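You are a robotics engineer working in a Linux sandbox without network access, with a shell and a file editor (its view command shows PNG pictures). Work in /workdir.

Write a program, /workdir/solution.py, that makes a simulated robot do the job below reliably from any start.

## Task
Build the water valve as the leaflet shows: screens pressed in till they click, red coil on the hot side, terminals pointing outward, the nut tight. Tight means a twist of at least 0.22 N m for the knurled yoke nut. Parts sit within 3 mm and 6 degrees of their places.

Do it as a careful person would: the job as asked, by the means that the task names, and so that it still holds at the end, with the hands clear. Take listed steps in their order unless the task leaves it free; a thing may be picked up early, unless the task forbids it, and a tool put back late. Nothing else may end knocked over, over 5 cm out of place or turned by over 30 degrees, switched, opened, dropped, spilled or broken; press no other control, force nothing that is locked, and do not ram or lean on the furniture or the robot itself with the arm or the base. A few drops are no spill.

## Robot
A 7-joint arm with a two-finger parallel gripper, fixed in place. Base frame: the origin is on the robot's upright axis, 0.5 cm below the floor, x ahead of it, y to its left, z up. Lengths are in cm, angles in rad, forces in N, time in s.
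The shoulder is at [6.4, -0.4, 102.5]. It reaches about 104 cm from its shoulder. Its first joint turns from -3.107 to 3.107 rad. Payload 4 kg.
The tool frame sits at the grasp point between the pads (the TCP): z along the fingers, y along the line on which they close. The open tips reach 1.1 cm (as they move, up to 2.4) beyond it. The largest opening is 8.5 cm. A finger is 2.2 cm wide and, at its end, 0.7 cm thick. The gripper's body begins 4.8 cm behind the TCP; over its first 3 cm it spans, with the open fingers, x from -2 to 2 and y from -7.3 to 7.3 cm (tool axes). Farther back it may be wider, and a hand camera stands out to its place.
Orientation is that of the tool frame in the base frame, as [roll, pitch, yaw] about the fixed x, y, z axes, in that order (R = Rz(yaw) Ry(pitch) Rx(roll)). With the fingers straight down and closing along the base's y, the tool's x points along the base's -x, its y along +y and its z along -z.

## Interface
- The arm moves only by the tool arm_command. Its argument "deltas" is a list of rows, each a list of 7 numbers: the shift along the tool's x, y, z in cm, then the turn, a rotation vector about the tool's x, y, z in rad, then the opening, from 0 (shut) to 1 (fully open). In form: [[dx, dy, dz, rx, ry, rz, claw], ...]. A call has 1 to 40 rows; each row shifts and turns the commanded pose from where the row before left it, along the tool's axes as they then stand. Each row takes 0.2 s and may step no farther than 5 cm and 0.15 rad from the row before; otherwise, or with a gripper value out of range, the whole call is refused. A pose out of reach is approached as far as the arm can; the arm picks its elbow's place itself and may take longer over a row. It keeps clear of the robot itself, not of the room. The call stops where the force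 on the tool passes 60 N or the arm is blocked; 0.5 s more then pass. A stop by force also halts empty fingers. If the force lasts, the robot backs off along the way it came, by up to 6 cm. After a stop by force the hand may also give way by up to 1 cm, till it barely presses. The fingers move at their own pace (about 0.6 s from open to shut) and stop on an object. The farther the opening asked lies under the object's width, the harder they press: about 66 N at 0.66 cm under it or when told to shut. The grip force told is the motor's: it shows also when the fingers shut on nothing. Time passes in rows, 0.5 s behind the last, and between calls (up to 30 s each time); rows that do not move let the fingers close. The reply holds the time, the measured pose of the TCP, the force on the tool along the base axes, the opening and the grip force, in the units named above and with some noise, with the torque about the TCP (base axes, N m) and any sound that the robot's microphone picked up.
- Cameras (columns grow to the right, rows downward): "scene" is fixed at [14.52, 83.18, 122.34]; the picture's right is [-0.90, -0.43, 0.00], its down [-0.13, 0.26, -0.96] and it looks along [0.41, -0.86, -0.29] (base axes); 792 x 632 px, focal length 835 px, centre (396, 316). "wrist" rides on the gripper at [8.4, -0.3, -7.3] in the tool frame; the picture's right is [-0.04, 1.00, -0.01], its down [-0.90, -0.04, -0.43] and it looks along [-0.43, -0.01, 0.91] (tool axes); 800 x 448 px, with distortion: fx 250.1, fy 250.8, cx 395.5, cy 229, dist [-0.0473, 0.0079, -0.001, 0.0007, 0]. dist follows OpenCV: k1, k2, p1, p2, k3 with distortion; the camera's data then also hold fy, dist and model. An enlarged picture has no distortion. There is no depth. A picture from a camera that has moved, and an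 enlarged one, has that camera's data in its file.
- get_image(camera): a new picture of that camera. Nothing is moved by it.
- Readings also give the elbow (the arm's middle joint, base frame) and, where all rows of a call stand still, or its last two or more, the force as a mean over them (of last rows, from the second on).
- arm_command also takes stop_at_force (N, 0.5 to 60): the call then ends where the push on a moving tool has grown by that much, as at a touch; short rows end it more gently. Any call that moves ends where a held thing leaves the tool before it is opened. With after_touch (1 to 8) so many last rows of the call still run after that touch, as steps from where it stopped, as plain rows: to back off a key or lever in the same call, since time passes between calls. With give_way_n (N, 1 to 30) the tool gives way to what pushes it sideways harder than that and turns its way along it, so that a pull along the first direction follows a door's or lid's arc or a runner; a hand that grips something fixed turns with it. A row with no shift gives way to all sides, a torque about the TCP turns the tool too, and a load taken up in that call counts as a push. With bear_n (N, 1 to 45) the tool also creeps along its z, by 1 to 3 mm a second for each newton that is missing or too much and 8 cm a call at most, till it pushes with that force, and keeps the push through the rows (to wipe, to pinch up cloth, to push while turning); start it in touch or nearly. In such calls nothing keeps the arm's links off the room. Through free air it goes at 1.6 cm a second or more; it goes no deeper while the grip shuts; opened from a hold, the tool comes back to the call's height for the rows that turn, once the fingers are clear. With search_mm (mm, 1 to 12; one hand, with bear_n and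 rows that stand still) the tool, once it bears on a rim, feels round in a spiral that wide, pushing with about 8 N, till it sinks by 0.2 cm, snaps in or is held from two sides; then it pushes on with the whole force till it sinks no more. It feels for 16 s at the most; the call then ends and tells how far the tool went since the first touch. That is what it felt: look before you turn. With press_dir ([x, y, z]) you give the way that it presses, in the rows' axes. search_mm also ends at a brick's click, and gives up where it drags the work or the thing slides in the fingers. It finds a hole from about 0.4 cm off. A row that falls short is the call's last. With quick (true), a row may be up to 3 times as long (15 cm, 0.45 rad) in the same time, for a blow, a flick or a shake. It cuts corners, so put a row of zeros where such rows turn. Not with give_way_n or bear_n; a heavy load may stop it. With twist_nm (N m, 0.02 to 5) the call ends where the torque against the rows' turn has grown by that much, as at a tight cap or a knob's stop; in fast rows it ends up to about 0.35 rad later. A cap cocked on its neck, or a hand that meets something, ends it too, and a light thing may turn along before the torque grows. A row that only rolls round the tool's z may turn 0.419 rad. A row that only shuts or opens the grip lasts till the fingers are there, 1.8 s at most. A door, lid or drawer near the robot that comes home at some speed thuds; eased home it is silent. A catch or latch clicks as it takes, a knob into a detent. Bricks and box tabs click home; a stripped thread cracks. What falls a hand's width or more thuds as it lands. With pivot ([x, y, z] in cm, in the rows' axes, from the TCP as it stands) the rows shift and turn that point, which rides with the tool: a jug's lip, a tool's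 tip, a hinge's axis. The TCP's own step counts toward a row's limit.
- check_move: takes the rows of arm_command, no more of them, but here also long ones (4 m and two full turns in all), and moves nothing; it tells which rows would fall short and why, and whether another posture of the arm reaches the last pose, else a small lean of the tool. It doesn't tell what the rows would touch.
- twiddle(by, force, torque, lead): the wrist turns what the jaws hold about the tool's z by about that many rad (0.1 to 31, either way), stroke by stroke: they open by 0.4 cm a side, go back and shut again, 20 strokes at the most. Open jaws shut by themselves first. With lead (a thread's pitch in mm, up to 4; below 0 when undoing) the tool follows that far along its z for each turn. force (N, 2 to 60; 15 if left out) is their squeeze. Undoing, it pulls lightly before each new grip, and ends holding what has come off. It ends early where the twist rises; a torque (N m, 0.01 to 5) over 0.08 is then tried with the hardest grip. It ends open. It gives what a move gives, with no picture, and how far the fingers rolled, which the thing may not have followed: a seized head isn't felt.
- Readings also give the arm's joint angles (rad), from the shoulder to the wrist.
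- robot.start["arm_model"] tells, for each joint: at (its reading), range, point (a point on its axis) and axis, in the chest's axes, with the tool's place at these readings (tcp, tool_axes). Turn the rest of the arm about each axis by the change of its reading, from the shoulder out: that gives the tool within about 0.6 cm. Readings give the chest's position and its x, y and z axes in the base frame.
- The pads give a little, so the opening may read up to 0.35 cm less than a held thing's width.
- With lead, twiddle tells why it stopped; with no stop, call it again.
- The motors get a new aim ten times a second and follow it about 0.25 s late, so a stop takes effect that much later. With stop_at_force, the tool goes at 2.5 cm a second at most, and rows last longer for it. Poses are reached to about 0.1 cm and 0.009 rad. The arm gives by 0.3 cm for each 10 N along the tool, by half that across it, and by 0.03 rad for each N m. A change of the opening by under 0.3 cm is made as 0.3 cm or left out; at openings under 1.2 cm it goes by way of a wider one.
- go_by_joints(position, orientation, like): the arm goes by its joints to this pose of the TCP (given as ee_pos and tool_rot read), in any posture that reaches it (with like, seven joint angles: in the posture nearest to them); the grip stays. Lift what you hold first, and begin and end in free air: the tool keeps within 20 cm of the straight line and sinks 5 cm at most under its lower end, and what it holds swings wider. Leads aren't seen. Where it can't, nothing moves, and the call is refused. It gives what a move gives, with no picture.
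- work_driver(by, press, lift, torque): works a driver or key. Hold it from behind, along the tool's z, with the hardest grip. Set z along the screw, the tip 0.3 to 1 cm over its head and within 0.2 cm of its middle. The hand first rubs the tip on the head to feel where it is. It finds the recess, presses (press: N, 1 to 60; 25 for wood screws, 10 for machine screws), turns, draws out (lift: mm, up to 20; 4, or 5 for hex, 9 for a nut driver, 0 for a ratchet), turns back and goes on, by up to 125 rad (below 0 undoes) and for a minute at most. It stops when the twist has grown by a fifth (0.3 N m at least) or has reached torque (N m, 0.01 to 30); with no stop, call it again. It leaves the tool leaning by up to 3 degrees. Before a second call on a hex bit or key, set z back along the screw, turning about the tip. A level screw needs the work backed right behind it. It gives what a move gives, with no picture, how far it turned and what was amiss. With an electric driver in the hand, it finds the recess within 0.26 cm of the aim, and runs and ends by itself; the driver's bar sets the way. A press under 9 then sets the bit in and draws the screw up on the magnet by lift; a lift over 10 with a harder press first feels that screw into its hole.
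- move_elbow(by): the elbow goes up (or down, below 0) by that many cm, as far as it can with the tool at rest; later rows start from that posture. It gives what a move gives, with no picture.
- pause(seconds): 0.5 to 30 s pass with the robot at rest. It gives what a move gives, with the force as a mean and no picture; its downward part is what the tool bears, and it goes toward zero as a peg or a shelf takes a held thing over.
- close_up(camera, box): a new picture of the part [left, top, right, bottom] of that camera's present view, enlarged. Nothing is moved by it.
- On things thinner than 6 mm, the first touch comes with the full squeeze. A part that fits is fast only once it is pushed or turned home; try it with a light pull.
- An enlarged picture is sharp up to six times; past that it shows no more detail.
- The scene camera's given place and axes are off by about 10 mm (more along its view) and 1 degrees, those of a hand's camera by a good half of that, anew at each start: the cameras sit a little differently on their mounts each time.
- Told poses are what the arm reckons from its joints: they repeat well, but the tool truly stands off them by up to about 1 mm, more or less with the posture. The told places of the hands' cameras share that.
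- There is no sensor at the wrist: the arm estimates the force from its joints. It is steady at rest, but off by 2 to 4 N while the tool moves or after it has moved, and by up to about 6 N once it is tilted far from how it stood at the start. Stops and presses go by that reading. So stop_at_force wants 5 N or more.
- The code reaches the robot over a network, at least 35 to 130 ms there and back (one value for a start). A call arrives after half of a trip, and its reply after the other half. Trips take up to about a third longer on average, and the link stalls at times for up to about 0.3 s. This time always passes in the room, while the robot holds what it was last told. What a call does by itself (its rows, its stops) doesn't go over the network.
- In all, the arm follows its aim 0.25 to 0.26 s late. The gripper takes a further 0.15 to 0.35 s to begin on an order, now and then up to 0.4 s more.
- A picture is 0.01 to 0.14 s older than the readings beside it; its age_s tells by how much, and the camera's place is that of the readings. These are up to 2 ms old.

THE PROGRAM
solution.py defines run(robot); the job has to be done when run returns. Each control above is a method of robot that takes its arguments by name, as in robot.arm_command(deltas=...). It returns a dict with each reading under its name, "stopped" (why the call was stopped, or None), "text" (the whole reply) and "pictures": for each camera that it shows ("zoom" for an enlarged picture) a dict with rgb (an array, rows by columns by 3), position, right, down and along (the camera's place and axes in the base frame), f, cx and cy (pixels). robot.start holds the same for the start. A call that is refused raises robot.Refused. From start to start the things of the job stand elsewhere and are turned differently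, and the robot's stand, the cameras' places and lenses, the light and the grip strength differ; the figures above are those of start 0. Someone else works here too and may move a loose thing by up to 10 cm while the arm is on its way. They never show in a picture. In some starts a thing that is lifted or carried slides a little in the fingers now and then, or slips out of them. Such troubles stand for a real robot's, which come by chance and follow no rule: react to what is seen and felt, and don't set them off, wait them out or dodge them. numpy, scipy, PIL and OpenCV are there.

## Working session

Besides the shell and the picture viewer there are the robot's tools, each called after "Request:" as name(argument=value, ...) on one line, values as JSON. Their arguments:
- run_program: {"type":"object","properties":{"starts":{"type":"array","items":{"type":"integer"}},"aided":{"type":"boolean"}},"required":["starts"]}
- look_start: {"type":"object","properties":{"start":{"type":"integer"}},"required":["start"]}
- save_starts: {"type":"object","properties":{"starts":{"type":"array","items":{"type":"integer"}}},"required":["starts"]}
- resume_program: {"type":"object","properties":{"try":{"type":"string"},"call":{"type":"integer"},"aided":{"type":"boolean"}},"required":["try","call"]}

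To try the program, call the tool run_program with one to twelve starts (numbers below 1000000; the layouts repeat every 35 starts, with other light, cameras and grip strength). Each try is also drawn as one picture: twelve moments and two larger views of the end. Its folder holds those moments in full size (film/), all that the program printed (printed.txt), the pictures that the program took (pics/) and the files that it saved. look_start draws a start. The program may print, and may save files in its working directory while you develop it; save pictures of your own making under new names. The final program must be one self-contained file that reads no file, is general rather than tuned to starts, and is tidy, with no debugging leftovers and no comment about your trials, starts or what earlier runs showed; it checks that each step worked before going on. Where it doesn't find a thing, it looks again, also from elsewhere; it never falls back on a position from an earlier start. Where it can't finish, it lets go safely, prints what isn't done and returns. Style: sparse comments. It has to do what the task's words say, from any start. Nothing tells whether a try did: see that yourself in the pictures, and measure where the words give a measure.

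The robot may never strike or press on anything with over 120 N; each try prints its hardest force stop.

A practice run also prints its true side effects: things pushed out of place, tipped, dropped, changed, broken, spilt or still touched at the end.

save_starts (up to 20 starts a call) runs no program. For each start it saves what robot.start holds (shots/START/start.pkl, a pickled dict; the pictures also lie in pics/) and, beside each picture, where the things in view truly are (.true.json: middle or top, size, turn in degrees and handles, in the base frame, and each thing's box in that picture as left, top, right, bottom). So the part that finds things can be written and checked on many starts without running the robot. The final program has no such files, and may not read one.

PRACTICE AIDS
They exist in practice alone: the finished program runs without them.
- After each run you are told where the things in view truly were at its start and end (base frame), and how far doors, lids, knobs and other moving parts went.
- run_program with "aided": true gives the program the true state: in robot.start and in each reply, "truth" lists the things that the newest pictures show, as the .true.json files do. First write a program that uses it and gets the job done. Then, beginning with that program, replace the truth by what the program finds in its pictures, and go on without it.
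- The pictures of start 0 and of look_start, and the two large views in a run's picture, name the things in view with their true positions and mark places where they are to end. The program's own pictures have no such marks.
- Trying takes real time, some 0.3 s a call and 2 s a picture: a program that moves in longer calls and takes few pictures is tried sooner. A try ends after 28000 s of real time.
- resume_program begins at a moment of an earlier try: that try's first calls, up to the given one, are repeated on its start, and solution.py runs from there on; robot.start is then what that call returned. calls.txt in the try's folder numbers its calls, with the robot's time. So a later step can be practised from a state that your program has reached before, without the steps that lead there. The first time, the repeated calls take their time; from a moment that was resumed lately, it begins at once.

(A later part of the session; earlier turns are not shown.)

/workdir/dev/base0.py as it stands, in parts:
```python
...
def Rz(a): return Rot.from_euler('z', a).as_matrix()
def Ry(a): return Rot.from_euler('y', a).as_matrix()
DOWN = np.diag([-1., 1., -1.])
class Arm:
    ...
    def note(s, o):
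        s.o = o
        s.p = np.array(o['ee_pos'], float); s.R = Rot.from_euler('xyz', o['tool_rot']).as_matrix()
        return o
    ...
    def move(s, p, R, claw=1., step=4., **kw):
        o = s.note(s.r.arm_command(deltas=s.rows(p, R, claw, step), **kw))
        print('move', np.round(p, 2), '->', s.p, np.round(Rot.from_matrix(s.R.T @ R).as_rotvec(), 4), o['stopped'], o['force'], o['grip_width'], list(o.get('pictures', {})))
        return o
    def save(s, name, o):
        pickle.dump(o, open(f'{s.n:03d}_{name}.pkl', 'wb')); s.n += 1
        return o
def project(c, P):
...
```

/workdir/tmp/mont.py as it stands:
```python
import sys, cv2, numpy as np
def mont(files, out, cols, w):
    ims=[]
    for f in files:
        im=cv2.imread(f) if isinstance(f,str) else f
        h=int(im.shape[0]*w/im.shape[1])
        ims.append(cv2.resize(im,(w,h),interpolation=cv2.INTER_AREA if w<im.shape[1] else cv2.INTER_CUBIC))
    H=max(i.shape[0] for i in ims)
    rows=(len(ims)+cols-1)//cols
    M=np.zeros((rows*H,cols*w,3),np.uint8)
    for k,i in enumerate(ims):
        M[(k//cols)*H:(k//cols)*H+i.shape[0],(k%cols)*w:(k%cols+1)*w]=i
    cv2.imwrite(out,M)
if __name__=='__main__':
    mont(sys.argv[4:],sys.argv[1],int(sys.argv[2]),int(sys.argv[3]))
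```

```bash
cd /workdir; ls -R runs/004_start3; cat runs/004_start3/calls.txt | cut -c1-200; head -c 800 runs/004_start3/printed.txt; python3 tmp/mont.py tmp/m.jpg 2 800 $(ls runs/004_start3/pics/*.png | tail -7 | sed -n '1p;3p;4p;5p;6p;7p')
```

```text
runs/004_start3:
000_w.pkl
001_z.pkl
002_w.pkl
003_z.pkl
004_w.pkl
005_z.pkl
calls.txt
film
film.png
pics
printed.txt
solution.py

runs/004_start3/film:
00_0s.png
01_0s.png
02_0s.png
03_5s.png
04_5s.png
05_5s.png
06_5s.png
07_5s.png
08_5s.png
09_8s.png
10_8s.png
11_8s.png

runs/004_start3/pics:
000_scene.json
000_scene.png
000_wrist.json
000_wrist.png
001_zoom.json
001_zoom.png
003_wrist.json
003_wrist.png
004_zoom.json
004_zoom.png
006_wrist.json
006_wrist.png
008_zoom.json
008_zoom.png
010_wrist.json
010_wrist.png
011_zoom.json
011_zoom.png
1 0.1 s close_up
2 2.6 s arm_command
3 2.7 s get_image
4 2.8 s close_up
5 5.0 s arm_command
6 5.0 s get_image
7 5.1 s close_up
8 7.7 s arm_command
9 7.8 s get_image
10 7.8 s close_up
2.02 times; it has an f, cx and cy of its own
{'position': array([  3.22, -55.35, 113.55]), 'right': array([ 0.7636, -0.6457,  0.    ]), 'down': array([-0.1179, -0.1394, -0.9832]), 'along': array([ 0.6348,  0.7508, -0.1826]), 'f': 1483.9, 'cx': -8.1, 'cy': 277.6, 'age_s': 0.035, 'rgb': (632, 792, 3)}
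[{'name': 'diaphragm', 'centre': [55.4, 36.3, 82.3], 'size': [2.4, 2.4, 1.8], 'yaw': -86.0, 'tilt': 0, 'foot_top_z': [81.4, 83.2]}, {'name': 'plunger', 'centre': [48.2, 24.2, 83.3], 'size': [0.7, 0.7, 2.9], 'yaw': -77.0, 'tilt': 0, 'foot_top_z': [81.8, 84.8]}, {'name': 'plunger guide', 'centre': [43.5, 6.7, 84.3], 'size': [2.4, 2.4, 5.8], 'yaw': 125.0, 'tilt': 0, 'foot_top_z': [81.4, 87.2]}, {'name': 'red coil', 'centre': [70.2, -20.6, 82.8], 'size': [4.9, 3.0, 2.7], 'yaw': 125.0, 'tilt': 0, '
```

View /workdir/tmp/m.jpg

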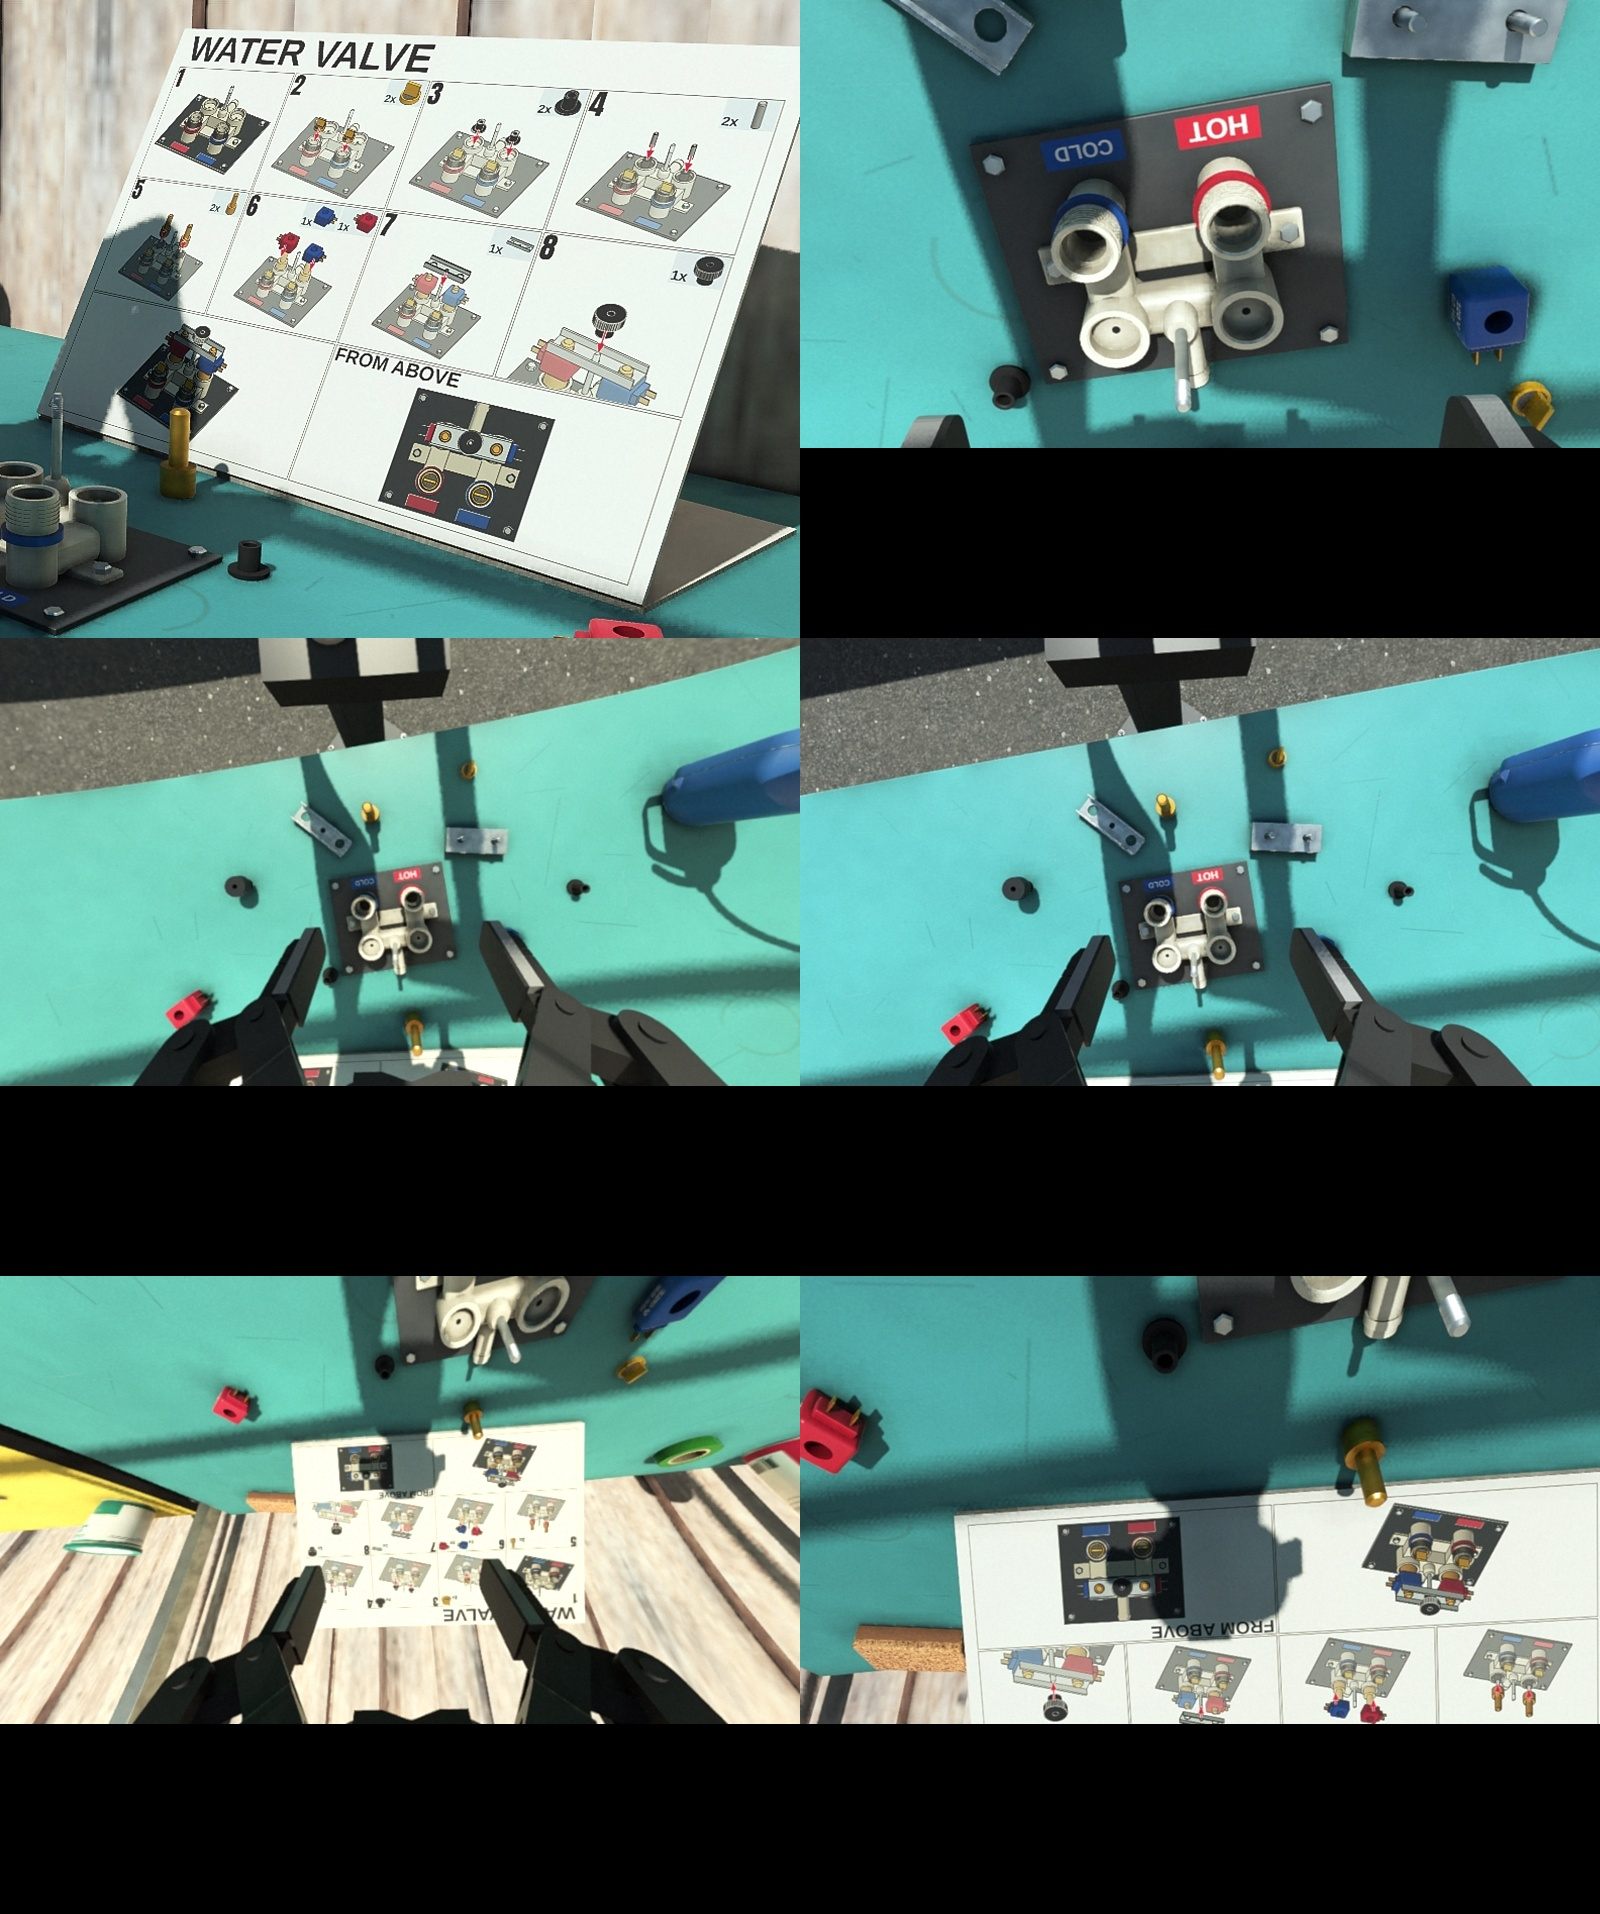

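```bash
cd /workdir; cat dev/base0.py > solution.py; cat >> solution.py <<'E'
def zoom_at(a, cam, P, name, k=6):
    c = a.r.start['pictures'][cam]
    if cam == 'wrist':
        R0 = Rot.from_euler('xyz', a.r.start['tool_rot']).as_matrix(); p0 = np.array(a.r.start['ee_pos'])
        M = a.R @ R0.T
        c = dict(c, position=a.p + M @ (c['position'] - p0), right=M @ c['right'], down=M @ c['down'], along=M @ c['along'])
    u, v = project(c, P); H, W = c['rgb'].shape[:2]
    w, h = W / k / 2, H / k / 2
    u = np.clip(u, w, W - w); v = np.clip(v, h, H - h)
    o = a.r.close_up(camera=cam, box=[int(u - w), int(v - h), int(u + w), int(v + h)])
    o['pose'] = (a.p, a.R)
    print(name, o['text'], [k for k in o])
    a.save(name, o)
def run(robot):
    a = Arm(robot)
    for b in ([580, 365, 690, 452], [560, 280, 690, 380], [520, 205, 690, 305], [440, 320, 540, 400]):
        robot.close_up(camera='scene', box=b)
    T = robot.start['truth']
    z = 81.4
    seen = set()
    for t in T:
        if t['name'] in seen or t['name'] in ('oil can', 'plunger', 'red coil'): continue
        seen.add(t['name'])
        P = np.array(t['centre'])
        a.move([*a.p[:2], z + 18], DOWN)
        a.move([P[0] - 7, P[1], z + 18], DOWN)
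        a.move([P[0] - 7, P[1], z + 13], Ry(-0.45) @ DOWN)
        zoom_at(a, 'wrist', P, t['name'].replace(' ', '_'), 6)
        zoom_at(a, 'scene', P, t['name'].replace(' ', '_'), 8)
E
```

```text
(no output)
```

Request:
run_program(starts=[3], aided=true)

```text
start 3: the program ran to its end; ended at 42 s after 39 calls; force stops 0; side effects: none; picture: runs/005_start3/film.png
truly, at the start (base frame, cm): diaphragm middle [55.4, 36.3, 82.3], turned -86.0 degrees; plunger middle [48.2, 24.2, 83.3], turned -77.0 degrees; plunger guide middle [43.5, 6.7, 84.3], turned 125.0 degrees; red coil middle [70.2, -20.6, 82.8], turned 125.0 degrees; diaphragm middle [67.2, -0.6, 82.3], turned -61.0 degrees; plunger middle [47.8, 19.4, 83.3], turned 59.0 degrees; plunger guide middle [74.3, 11.7, 84.3], turned -174.0 degrees; blue coil middle [63.4, 25.4, 82.8], turned 7.0 degrees; coil yoke middle [45.2, -0.8, 82.0], turned 49.0 degrees; inlet screen middle [69.8, 29.4, 82.5], turned -20.0 degrees; inlet screen middle [37.6, 21.4, 82.5], turned -13.0 degrees; knurled yoke nut middle [53.0, -12.9, 82.7], turned -62.0 degrees; plunger rack middle [48.0, 21.8, 82.1], turned -95.0 degrees; oil can middle [44.3, 55.1, 91.4], turned -109.0 degrees
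truly, at the end (base frame, cm): diaphragm middle [55.4, 36.3, 82.3], turned -86.0 degrees; plunger middle [48.2, 24.2, 83.3], turned -77.0 degrees; plunger guide middle [43.5, 6.7, 84.3], turned 125.0 degrees; red coil middle [70.2, -20.6, 82.8], turned 125.0 degrees; diaphragm middle [67.2, -0.6, 82.3], turned -61.0 degrees; plunger middle [47.8, 19.4, 83.3], turned 59.0 degrees; plunger guide middle [74.3, 11.7, 84.3], turned -174.0 degrees; blue coil middle [63.4, 25.4, 82.8], turned 7.0 degrees; coil yoke middle [45.2, -0.8, 82.0], turned 49.0 degrees; inlet screen middle [69.8, 29.4, 82.5], turned -20.0 degrees; inlet screen middle [37.6, 21.4, 82.5], turned -13.0 degrees; knurled yoke nut middle [53.0, -12.9, 82.7], turned -62.0 degrees; plunger rack middle [48.0, 21.8, 82.1], turned -95.0 degrees; oil can middle [44.3, 55.1, 91.4], turned -109.0 degrees
ose']
move [56.41 25.35 99.4 ] -> [56.3  25.44 99.42] [ 0.0056  0.009  -0.0036] None [1.9, -0.3, 1.2] 8.53 []
move [38.2 -0.8 99.4] -> [38.26 -0.87 99.56] [ 0.0036 -0.005  -0.0016] None [1.9, 0.1, 0.3] 8.53 []
move [38.2 -0.8 94.4] -> [38.18 -0.84 94.4 ] [-0.0019 -0.001   0.0077] None [0.5, 0.0, 0.2] 8.53 []
coil_yoke 5.97 times; it has an f, cx and cy of its own ['stopped', 'text', '5.97 times; it has an f, cx and cy of its own', 'truth', 'pictures', 'pose']
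coil_yoke 8.00 times; it has an f, cx and cy of its own ['stopped', 'text', '8.00 times; it has an f, cx and cy of its own', 'truth', 'pictures', 'pose']
move [38.18 -0.84 99.4 ] -> [38.19 -0.88 99.4 ] [ 0.0016  0.003  -0.0016] None [1.1, -0.1, 1.9] 8.53 []
move [62.8 29.4 99.4] -> [62.83 29.45 99.28] [-0.0056 -0.004   0.0006] None [1.1, 0.4, 1.9] 8.53 []
move [62.8 29.4 94.4] -> [62.85 29.28 94.39] [ 0.0013 -0.002  -0.0068] None [1.5, 1.5, 0.7] 8.53 []
inlet_screen 6.00 times; it has an f, cx and cy of its own ['stopped', 'text', '6.00 times; it has an f, cx and cy of its own', 'truth', 'pictures', 'pose']
inlet_screen 8.00 times; it has an f, cx and cy of its own ['stopped', 'text', '8.00 times; it has an f, cx and cy of its own', 'truth', 'pictures', 'pose']
move [62.85 29.28 99.4 ] -> [62.84 29.27 99.36] [-0.0016  0.004   0.0016] None [2.5, 0.5, 1.9] 8.53 []
move [ 46.  -12.9  99.4] -> [ 46.   -12.75  99.36] [ 0.0016 -0.      0.0036] None [0.5, -1.1, 0.9] 8.53 []
move [ 46.  -12.9  94.4] -> [ 45.97 -12.99  94.39] [-0.0036 -0.007  -0.0041] None [1.4, 0.2, 0.7] 8.53 []
knurled_yoke_nut 5.97 times; it has an f, cx and cy of its own ['stopped', 'text', '5.97 times; it has an f, cx and cy of its own', 'truth', 'pictures', 'pose']
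knurled_yoke_nut 8.00 times; it has an f, cx and cy of its own ['stopped', 'text', '8.00 times; it has an f, cx and cy of its own', 'truth', 'pictures', 'pose']
move [ 45.97 -12.99  99.4 ] -> [ 45.94 -13.04  99.4 ] [ 0.0016  0.012  -0.0016] None [3.2, -1.6, -0.1] 8.53 []
move [41.  21.8 99.4] -> [40.92 21.84 99.48] [ 0.0006 -0.007   0.0006] None [1.3, 0.0, 0.5] 8.53 []
move [41.  21.8 94.4] -> [40.99 21.81 94.39] [ 0.0027 -0.003   0.0068] None [2.5, -0.8, 1.5] 8.53 []
plunger_rack 5.97 times; it has an f, cx and cy of its own ['stopped', 'text', '5.97 times; it has an f, cx and cy of its own', 'truth', 'pictures', 'pose']
plunger_rack 8.00 times; it has an f, cx and cy of its own ['stopped', 'text', '8.00 times; it has an f, cx and cy of its own', 'truth', 'pictures', 'pose']
```

```bash
cd /workdir; python3 - <<'E'
import sys,glob,cv2
sys.path.insert(0,'tmp')
from mont import mont
F=sorted(glob.glob('runs/005_start3/pics/*zoom.png'))
mont(F[:4],'tmp/m.jpg',2,700)
W=[cv2.imread(f)[::-1,::-1][:,120:680] for f in F[4::2]]
S=[cv2.imread(f) for f in F[5::2]]
mont(W+[W[0]*0]+S,'tmp/m2.jpg',4,440)
E
```

```text
(no output)
```

View /workdir/tmp/m.jpg

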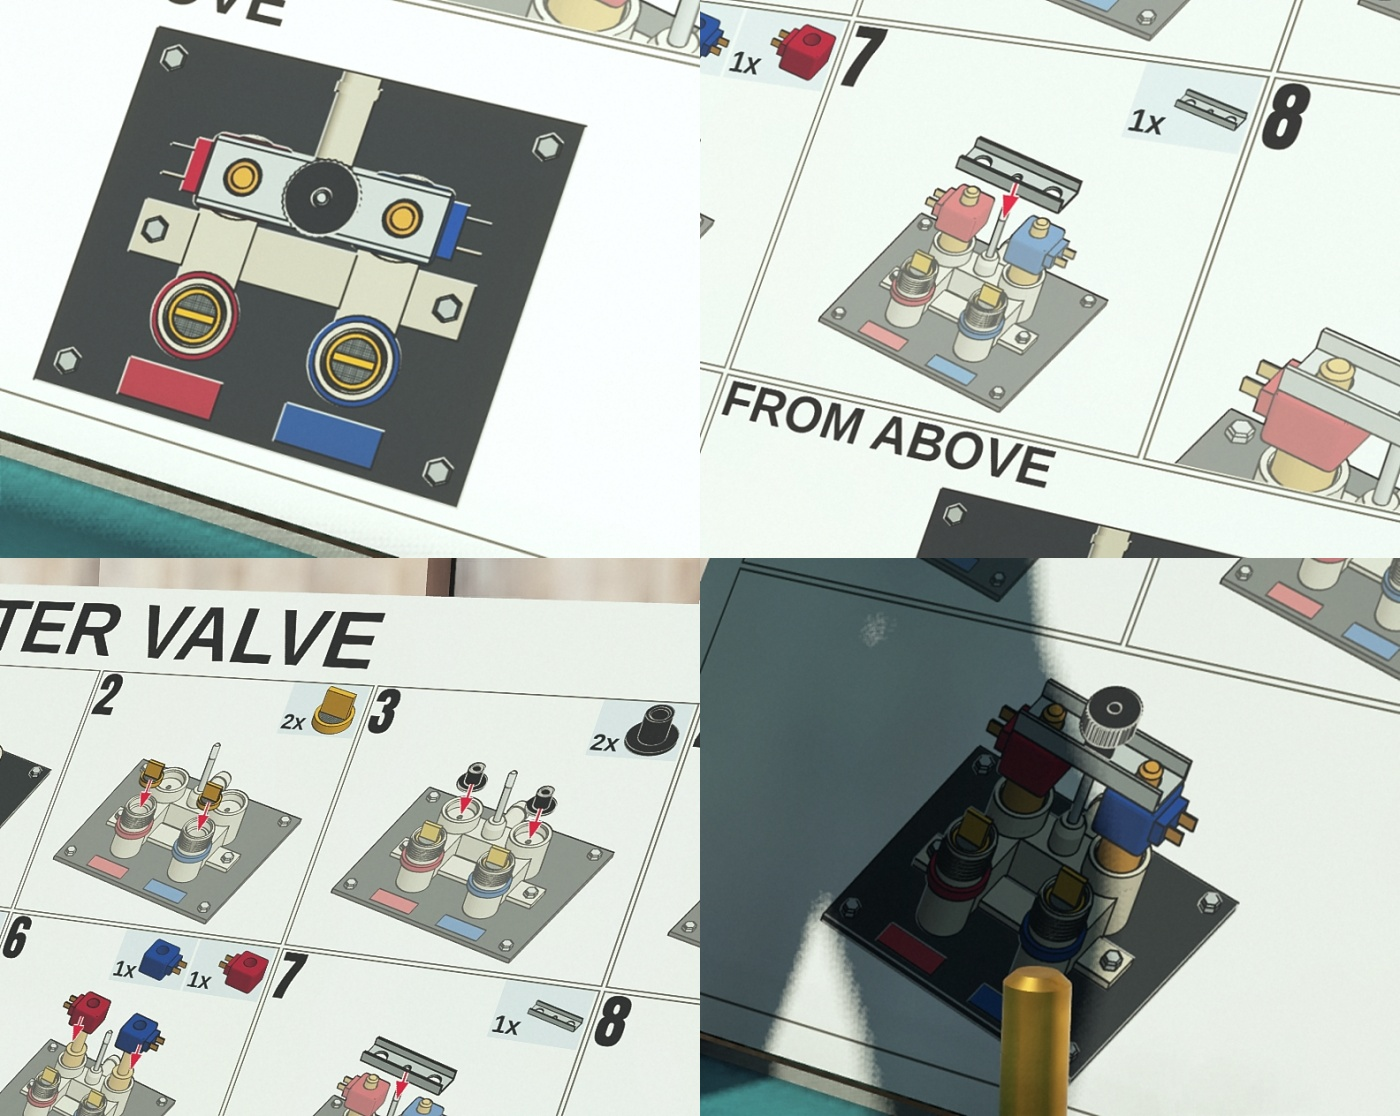

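View /workdir/tmp/m2.jpg

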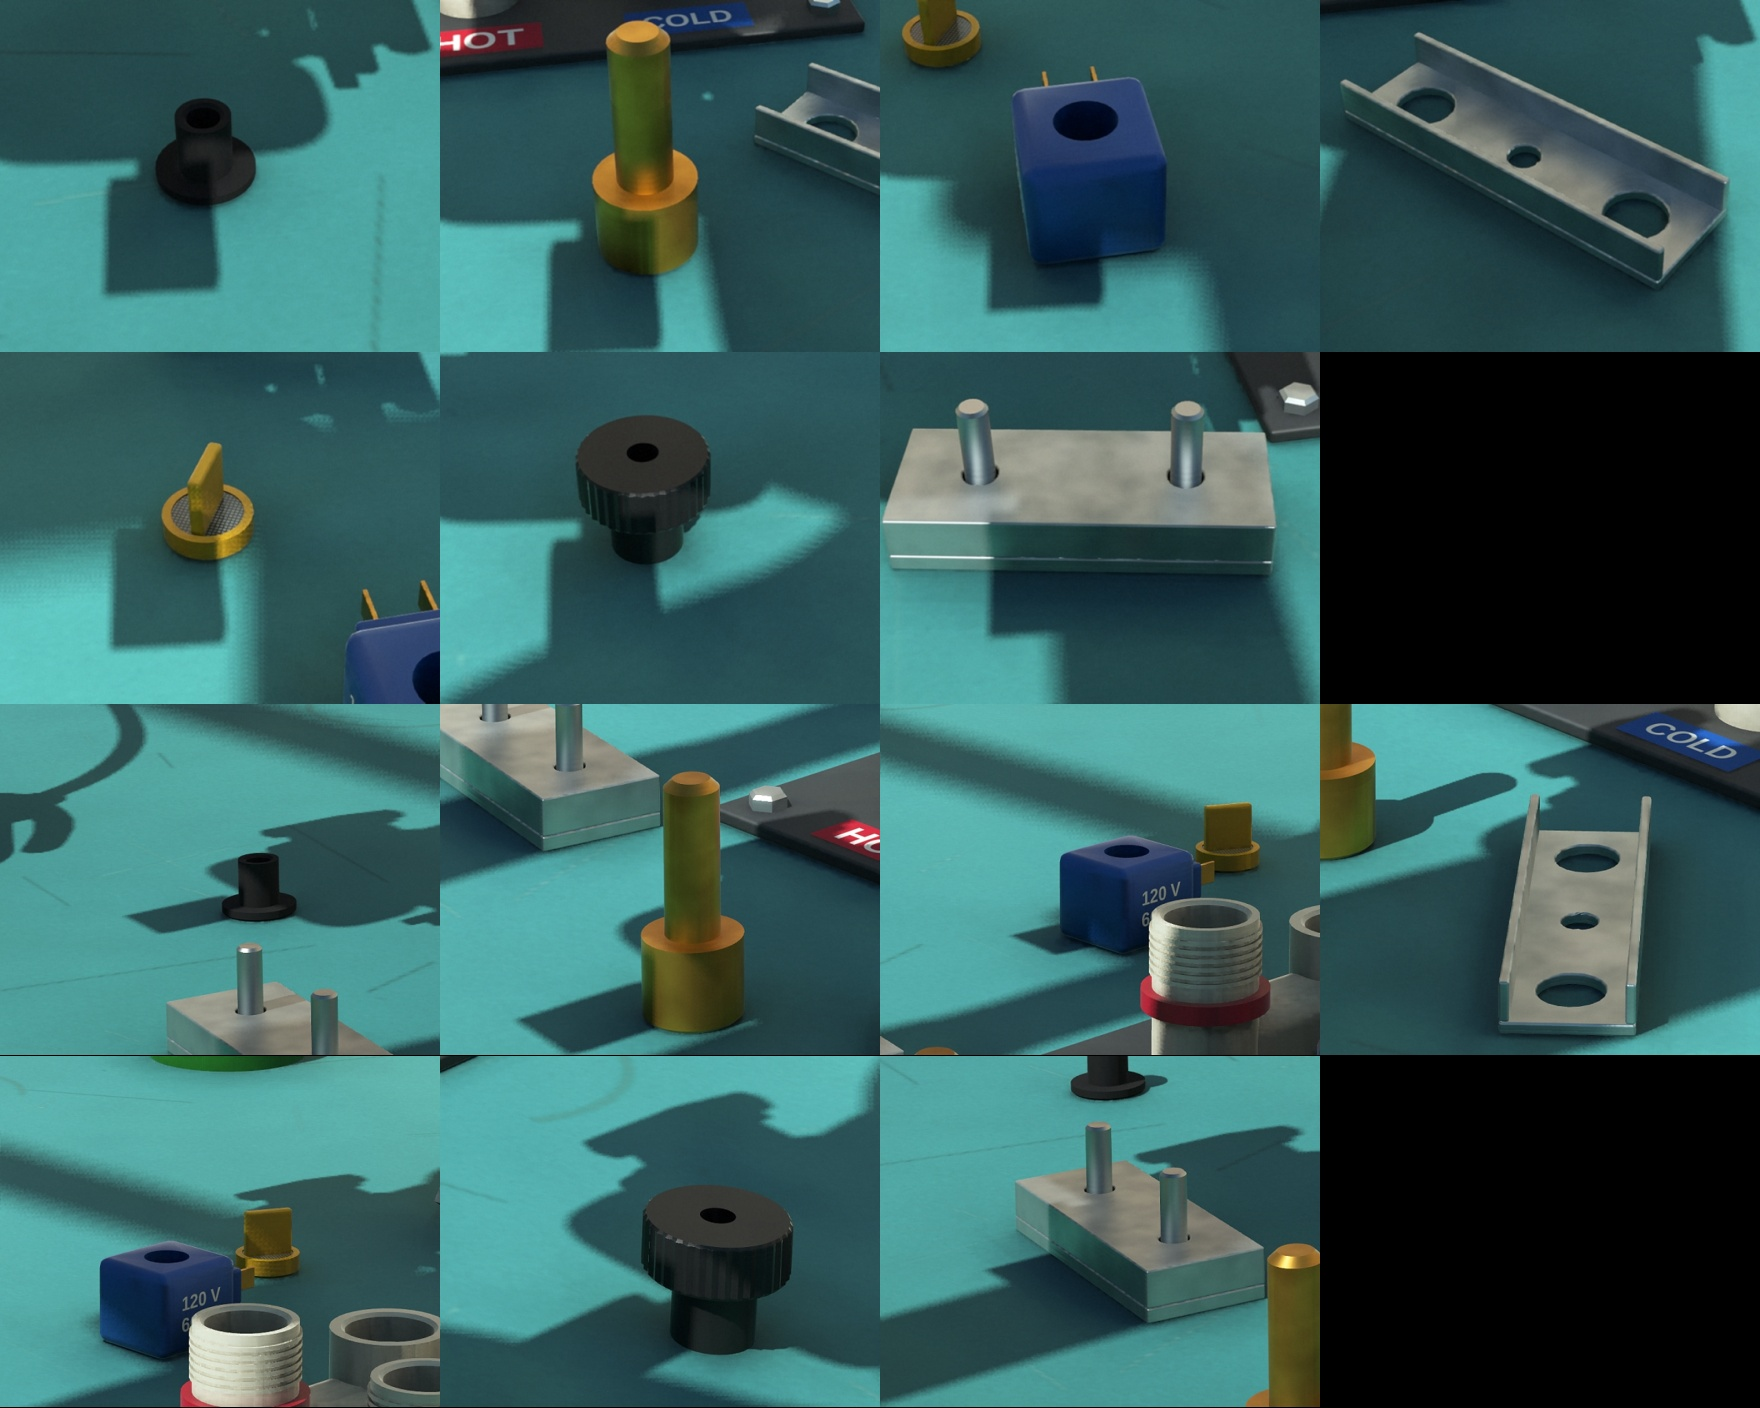

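```bash
cd /workdir
python3 - <<'E'
import sys,glob,cv2
sys.path.insert(0,'tmp')
from mont import mont
mont([f'shots/{i}/pics/000_wrist.png' for i in range(35)],'tmp/m.jpg',5,390)
E
```

```text
(no output)
```

View /workdir/tmp/m.jpg

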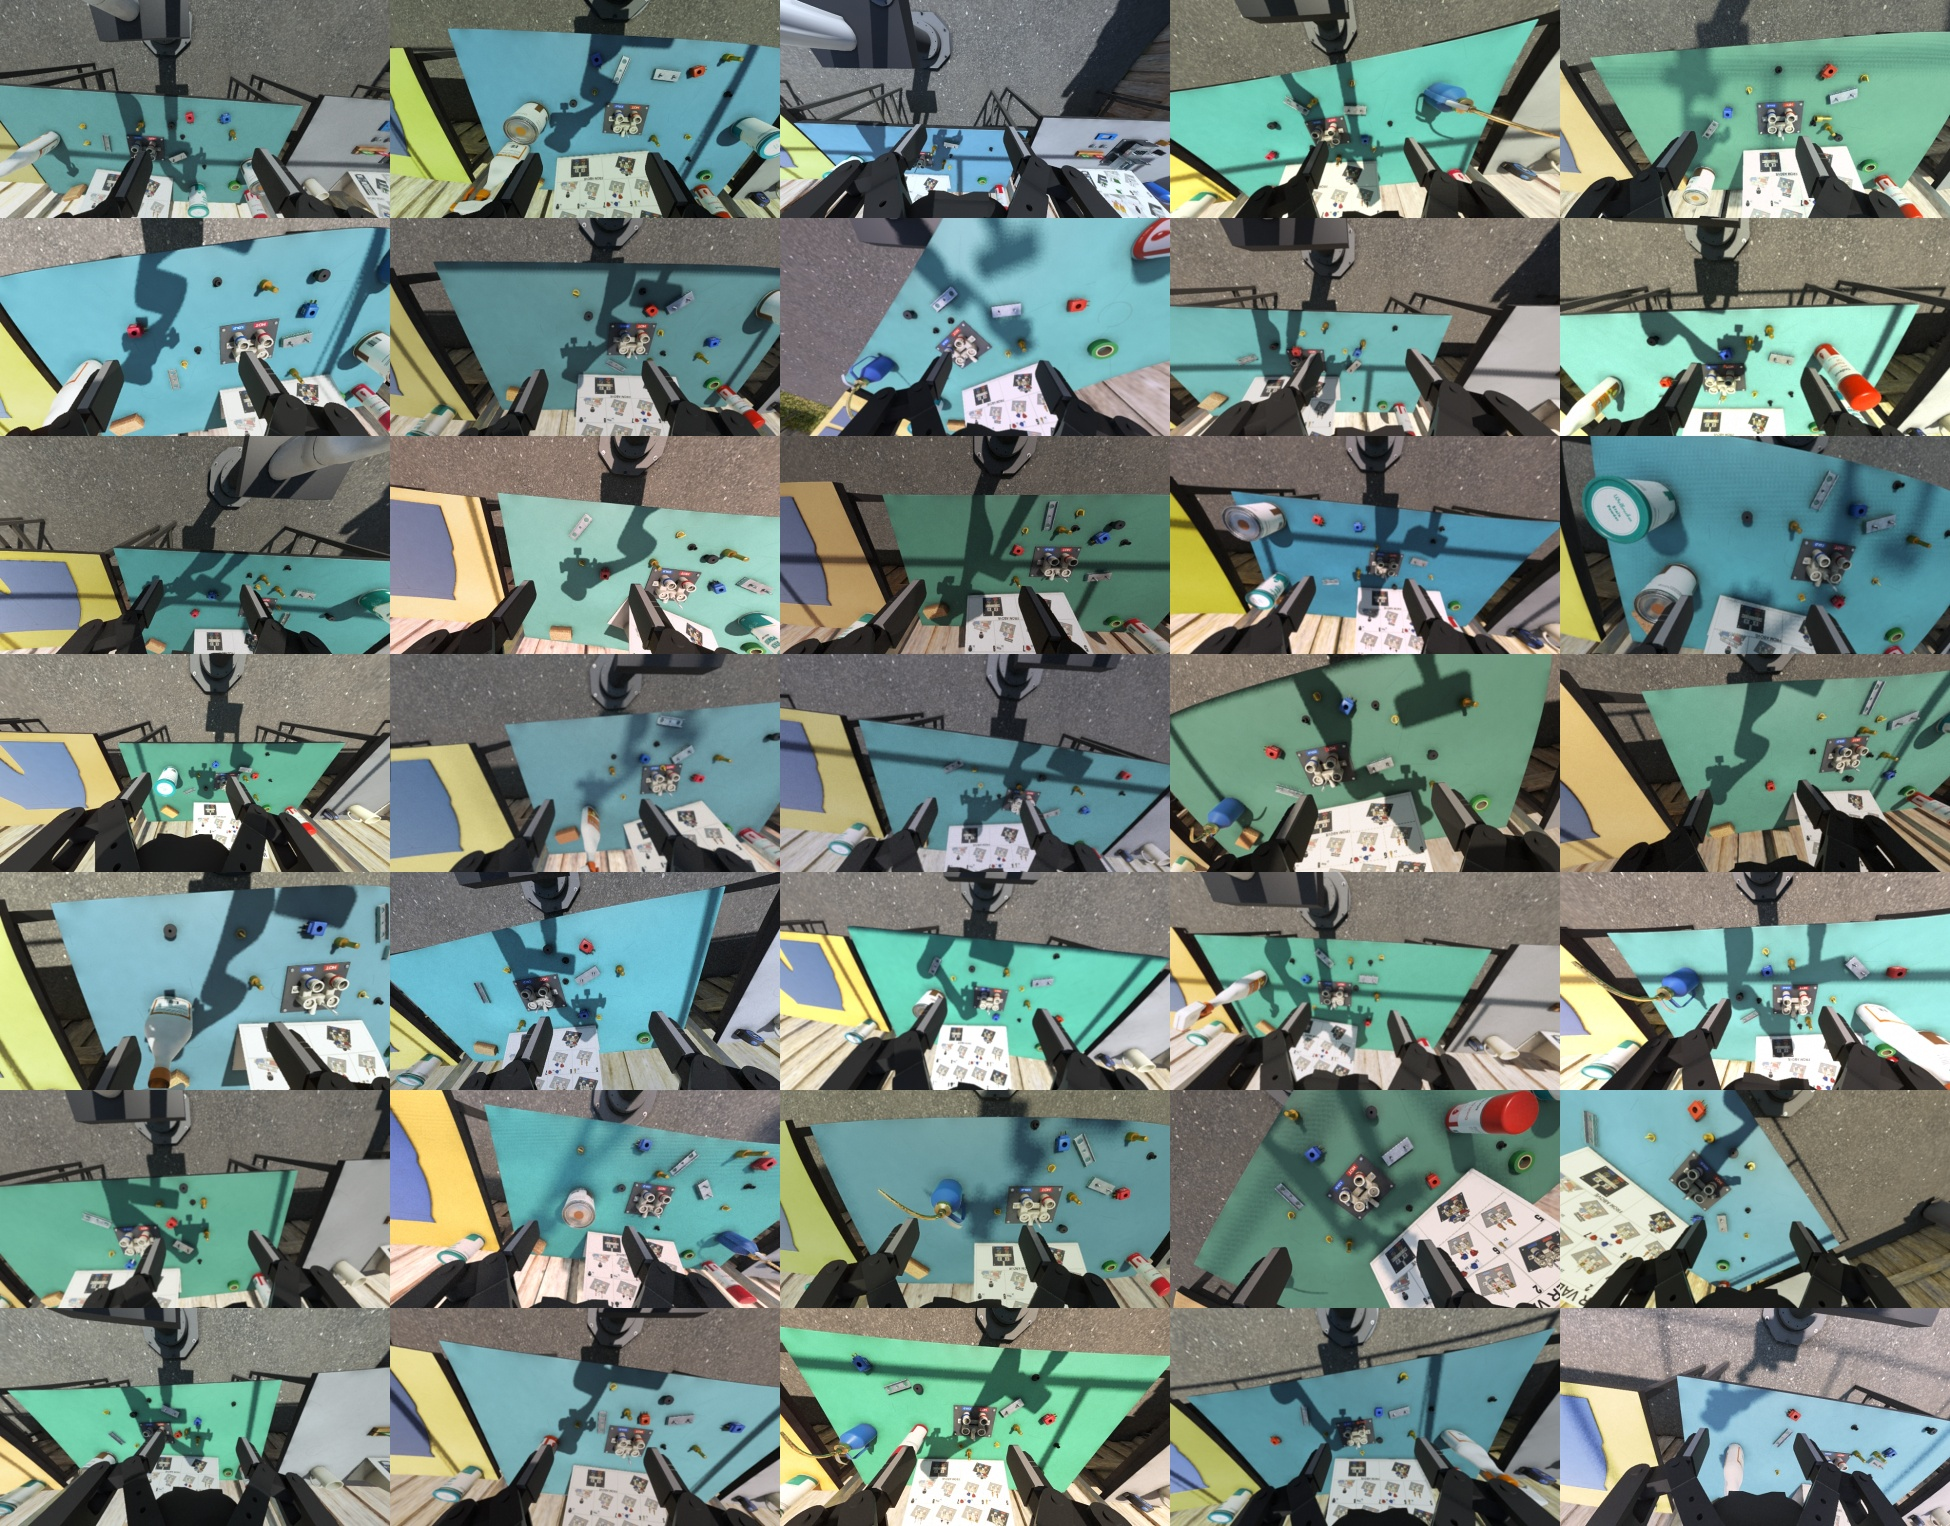

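```bash
cd /workdir
cat >> dev/base0.py <<'E'
def zoom_at(a, cam, P, name, k=6):
    c = a.r.start['pictures'][cam]
    if cam == 'wrist':
        R0 = Rot.from_euler('xyz', a.r.start['tool_rot']).as_matrix(); p0 = np.array(a.r.start['ee_pos'])
        M = a.R @ R0.T
        c = dict(c, position=a.p + M @ (c['position'] - p0), right=M @ c['right'], down=M @ c['down'], along=M @ c['along'])
    u, v = project(c, P); H, W = c['rgb'].shape[:2]
    w, h = W / k / 2, H / k / 2
    u = np.clip(u, w, W - w); v = np.clip(v, h, H - h)
    o = a.r.close_up(camera=cam, box=[int(u - w), int(v - h), int(u + w), int(v + h)])
    o['pose'] = (a.p, a.R); o['read'] = {k: v for k, v in a.o.items() if k != 'pictures'}
    a.save(name, o)
E
cat dev/base0.py > solution.py; cat >> solution.py <<'E'
def run(robot):
    np.set_printoptions(suppress=True, linewidth=200)
    a = Arm(robot)
    z = 81.4
    def show(tag, o):
        a.note(o); print(tag, o['time'], o['ee_pos'], np.round(Rot.from_matrix(DOWN.T @ a.R).as_rotvec(), 4), o['force'], o['grip_width'], o['grip_force'], o['stopped'])
    a.move([52, -25, z + 22], DOWN)
    for i in range(3): show('zero', robot.arm_command(deltas=[[0, 0, 0, 0, 0, 0, 1]]))
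    for i in range(4): a.move([52, -25, z + 22], DOWN)
    for i in range(5): show('x+.03', robot.arm_command(deltas=[[-.03, 0, 0, 0, 0, 0, 1]]))
    for i in range(5): show('x-.03', robot.arm_command(deltas=[[.03, 0, 0, 0, 0, 0, 1]]))
    for i in range(4): show('y+.03', robot.arm_command(deltas=[[0, .03, 0, 0, 0, 0, 1]]))
    for i in range(4): show('y-.03', robot.arm_command(deltas=[[0, -.03, 0, 0, 0, 0, 1]]))
    for i in range(5): show('down1', robot.arm_command(deltas=[[0, 0, 1, 0, 0, 0, 1]]))
    for i in range(3): show('up1', robot.arm_command(deltas=[[0, 0, -1, 0, 0, 0, 1]]))
    for c, k in ((1, 3), (.5, 5), (.2, 6), (0, 6)):
        show('claw', robot.arm_command(deltas=[[0, 0, 0, 0, 0, 0, c]]))
        zoom_at(a, 'wrist', a.p + a.R @ [0, 0, 1.], 'fing', k)
    a.move([52, -25, z + 4], DOWN, 0)
    o = robot.arm_command(deltas=[[0, 0, .1, 0, 0, 0, 0]] * 25, stop_at_force=6); show('touch', o); print(o['text'])
    for i in range(5): show('up.05', robot.arm_command(deltas=[[0, 0, -.05, 0, 0, 0, 0]]))
    o = robot.arm_command(deltas=[[0, 0, 0, 0, 0, 0, 0]] * 8, bear_n=8); show('bear', o); print(o['text'])
    for i in range(2): show('zero', robot.arm_command(deltas=[[0, 0, 0, 0, 0, 0, 0]]))
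    a.move([52, -25, z + 22], DOWN, 1)
    V = np.array([60., 9., z + 4])
    for h, yaws in ((20, (0, -.8, -1.6, -2.4)), (30, (0, .8, 1.6))):
        for yaw in yaws:
            o = a.move([V[0], V[1], z + h], Rz(yaw) @ DOWN); print(o['joint angles'], o.get("joints allow a turn about the tool's z of"))
            zoom_at(a, 'wrist', V, 'valve', 3 if h == 20 else 4)
    for yaw in (1.2, 0, -1.2):
        a.move(V + Rz(yaw) @ [-8, 0, 12], Rz(yaw) @ Ry(-.5) @ DOWN)
        zoom_at(a, 'wrist', V, 'valve', 3)
    a.move(V + [2, 0, 12], Ry(.4) @ DOWN)
    zoom_at(a, 'wrist', V, 'valve', 3)
    zoom_at(a, 'scene', V, 'valve', 5)
E
```

```text
(no output)
```

Request:
run_program(starts=[3])

```text
start 3: the program ran to its end; ended at 74 s after 76 calls; force stops 0; side effects: none; picture: runs/006_start3/film.png
truly, at the start (base frame, cm): diaphragm middle [55.4, 36.3, 82.3], turned -86.0 degrees; plunger middle [48.2, 24.2, 83.3], turned -77.0 degrees; plunger guide middle [43.5, 6.7, 84.3], turned 125.0 degrees; red coil middle [70.2, -20.6, 82.8], turned 125.0 degrees; diaphragm middle [67.2, -0.6, 82.3], turned -61.0 degrees; plunger middle [47.8, 19.4, 83.3], turned 59.0 degrees; plunger guide middle [74.3, 11.7, 84.3], turned -174.0 degrees; blue coil middle [63.4, 25.4, 82.8], turned 7.0 degrees; coil yoke middle [45.2, -0.8, 82.0], turned 49.0 degrees; inlet screen middle [69.8, 29.4, 82.5], turned -20.0 degrees; inlet screen middle [37.6, 21.4, 82.5], turned -13.0 degrees; knurled yoke nut middle [53.0, -12.9, 82.7], turned -62.0 degrees; plunger rack middle [48.0, 21.8, 82.1], turned -95.0 degrees; oil can middle [44.3, 55.1, 91.4], turned -109.0 degrees
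truly, at the end (base frame, cm): diaphragm middle [55.4, 36.3, 82.3], turned -86.0 degrees; plunger middle [48.2, 24.2, 83.3], turned -77.0 degrees; plunger guide middle [43.5, 6.7, 84.3], turned 125.0 degrees; red coil middle [70.2, -20.6, 82.8], turned 125.0 degrees; diaphragm middle [67.2, -0.6, 82.3], turned -61.0 degrees; plunger middle [47.8, 19.4, 83.3], turned 59.0 degrees; plunger guide middle [74.3, 11.7, 84.3], turned -174.0 degrees; blue coil middle [63.4, 25.4, 82.8], turned 7.0 degrees; coil yoke middle [45.2, -0.8, 82.0], turned 49.0 degrees; inlet screen middle [69.8, 29.4, 82.5], turned -20.0 degrees; inlet screen middle [37.6, 21.4, 82.5], turned -13.0 degrees; knurled yoke nut middle [53.0, -12.9, 82.7], turned -62.0 degrees; plunger rack middle [48.0, 21.8, 82.1], turned -95.0 degrees; valve leaflet middle [88.9, 6.8, 96.4], turned -89.0 degrees
.     -0.0004] [1.2, 0.9, 0.1] 0.0 29.5 None
bear 45.5 [51.99, -25.08, 83.79] [ 0.0016 -0.     -0.0004] [-0.2, 0.5, 8.6] 0.0 29.6 None
time: 45.5
ee_pos: [51.99, -25.08, 83.79]
tool_rot: [-3.14, 0.0, 3.142]
force: [-0.2, 0.5, 8.6]
mean force: [0.11, 0.56, 7.35]
torque: [0.08, 0.19, 0.19]
grip_width: 0.0
grip_force: 29.6
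joint angles: [-1.08, 1.089, -1.223, 1.494, 1.044, 1.302, 2.887]
elbow: [22.59, -33.11, 122.5]
joints allow a turn about the tool's z of: [6.283, -0.175]
chest position: [-0.02, 0.01, 102.48]
chest axes: [[1.0, 0.0, 0.0002], [0.0, 1.0, -0.0001], [-0.0002, 0.0001, 1.0]]
zero 46.2 [51.99, -25.08, 83.79] [ 0.0016 -0.     -0.0004] [-0.1, 0.4, 8.7] 0.0 29.9 None
zero 47.0 [51.99, -25.08, 83.79] [ 0.0016 -0.     -0.0004] [-0.2, 0.5, 8.6] 0.0 29.6 None
move [ 52.  -25.  103.4] -> [ 52.04 -24.93 102.94] [ 0.0036 -0.      0.0004] None [1.4, 0.3, 1.4] 8.53 []
move [ 60.    9.  101.4] -> [ 60.06   8.91 101.35] [-0.0066  0.002  -0.0026] None [2.0, 0.6, 1.3] 8.53 []
[-0.318, 0.864, -1.208, 1.103, 0.798, 1.625, 2.47] [6.109, -0.698]
move [ 60.    9.  101.4] -> [ 60.01   9.08 101.4 ] [-0.0016 -0.     -0.0006] None [1.2, 0.4, 0.2] 8.53 []
[-0.283, 0.803, -1.051, 1.103, 0.674, 1.567, 1.738] [5.411, -1.571]
move [ 60.    9.  101.4] -> [ 60.01   8.91 101.42] [-0.0036 -0.004  -0.0046] None [1.2, 0.0, -0.1] 8.53 []
[-0.239, 0.745, -0.883, 1.103, 0.548, 1.518, 1.014] [4.538, -2.269]
move [ 60.    9.  101.4] -> [ 59.96   9.05 101.37] [-0.0016  0.      0.0014] None [1.8, -0.1, 1.1] 8.53 []
[-0.173, 0.696, -0.71, 1.112, 0.433, 1.475, 0.29] [3.84, -3.142]
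move [ 60.    9.  111.4] -> [ 60.     9.03 111.46] [-0.0016  0.003   0.0056] None [0.8, 0.6, 0.3] 8.53 []
[-0.208, 0.799, -1.199, 0.785, 0.78, 1.883, 2.592] [6.109, -0.524]
move [ 60.    9.  111.4] -> [ 59.75   9.04 111.22] [-0.001   0.0049 -0.1684] None [0.3, 0.3, 1.1] 8.53 []
[-0.237, 0.965, -1.696, 0.812, 1.175, 2.051, 3.061] [6.283, 0.0]
move [ 60.    9.  111.4] -> [ 59.66   9.13 111.24] [-0.0122  0.0042 -0.9594] None [0.6, -0.2, 0.4] 8.53 []
[-0.239, 0.962, -1.696, 0.824, 1.176, 2.046, 3.061] [6.283, 0.0]
move [57.1   1.54 97.4 ] -> [ 58.33   5.63 104.66] [-0.0799 -0.2484 -0.2882] None [1.9, 1.1, 1.3] 8.53 []
move [52.   9.  97.4] -> [51.93  8.95 97.43] [-0.0033  0.001  -0.0032] None [1.7, -0.4, 1.3] 8.53 []
move [57.1  16.46 97.4 ] -> [57.12 16.5  97.31] [-0.0039 -0.004  -0.0005] None [1.3, -0.3, 0.5] 8.53 []
move [62.   9.  97.4] -> [61.93  9.28 97.42] [-0.0073  0.0296 -0.038 ] None [0.5, -0.6, 1.0] 8.53 []
```

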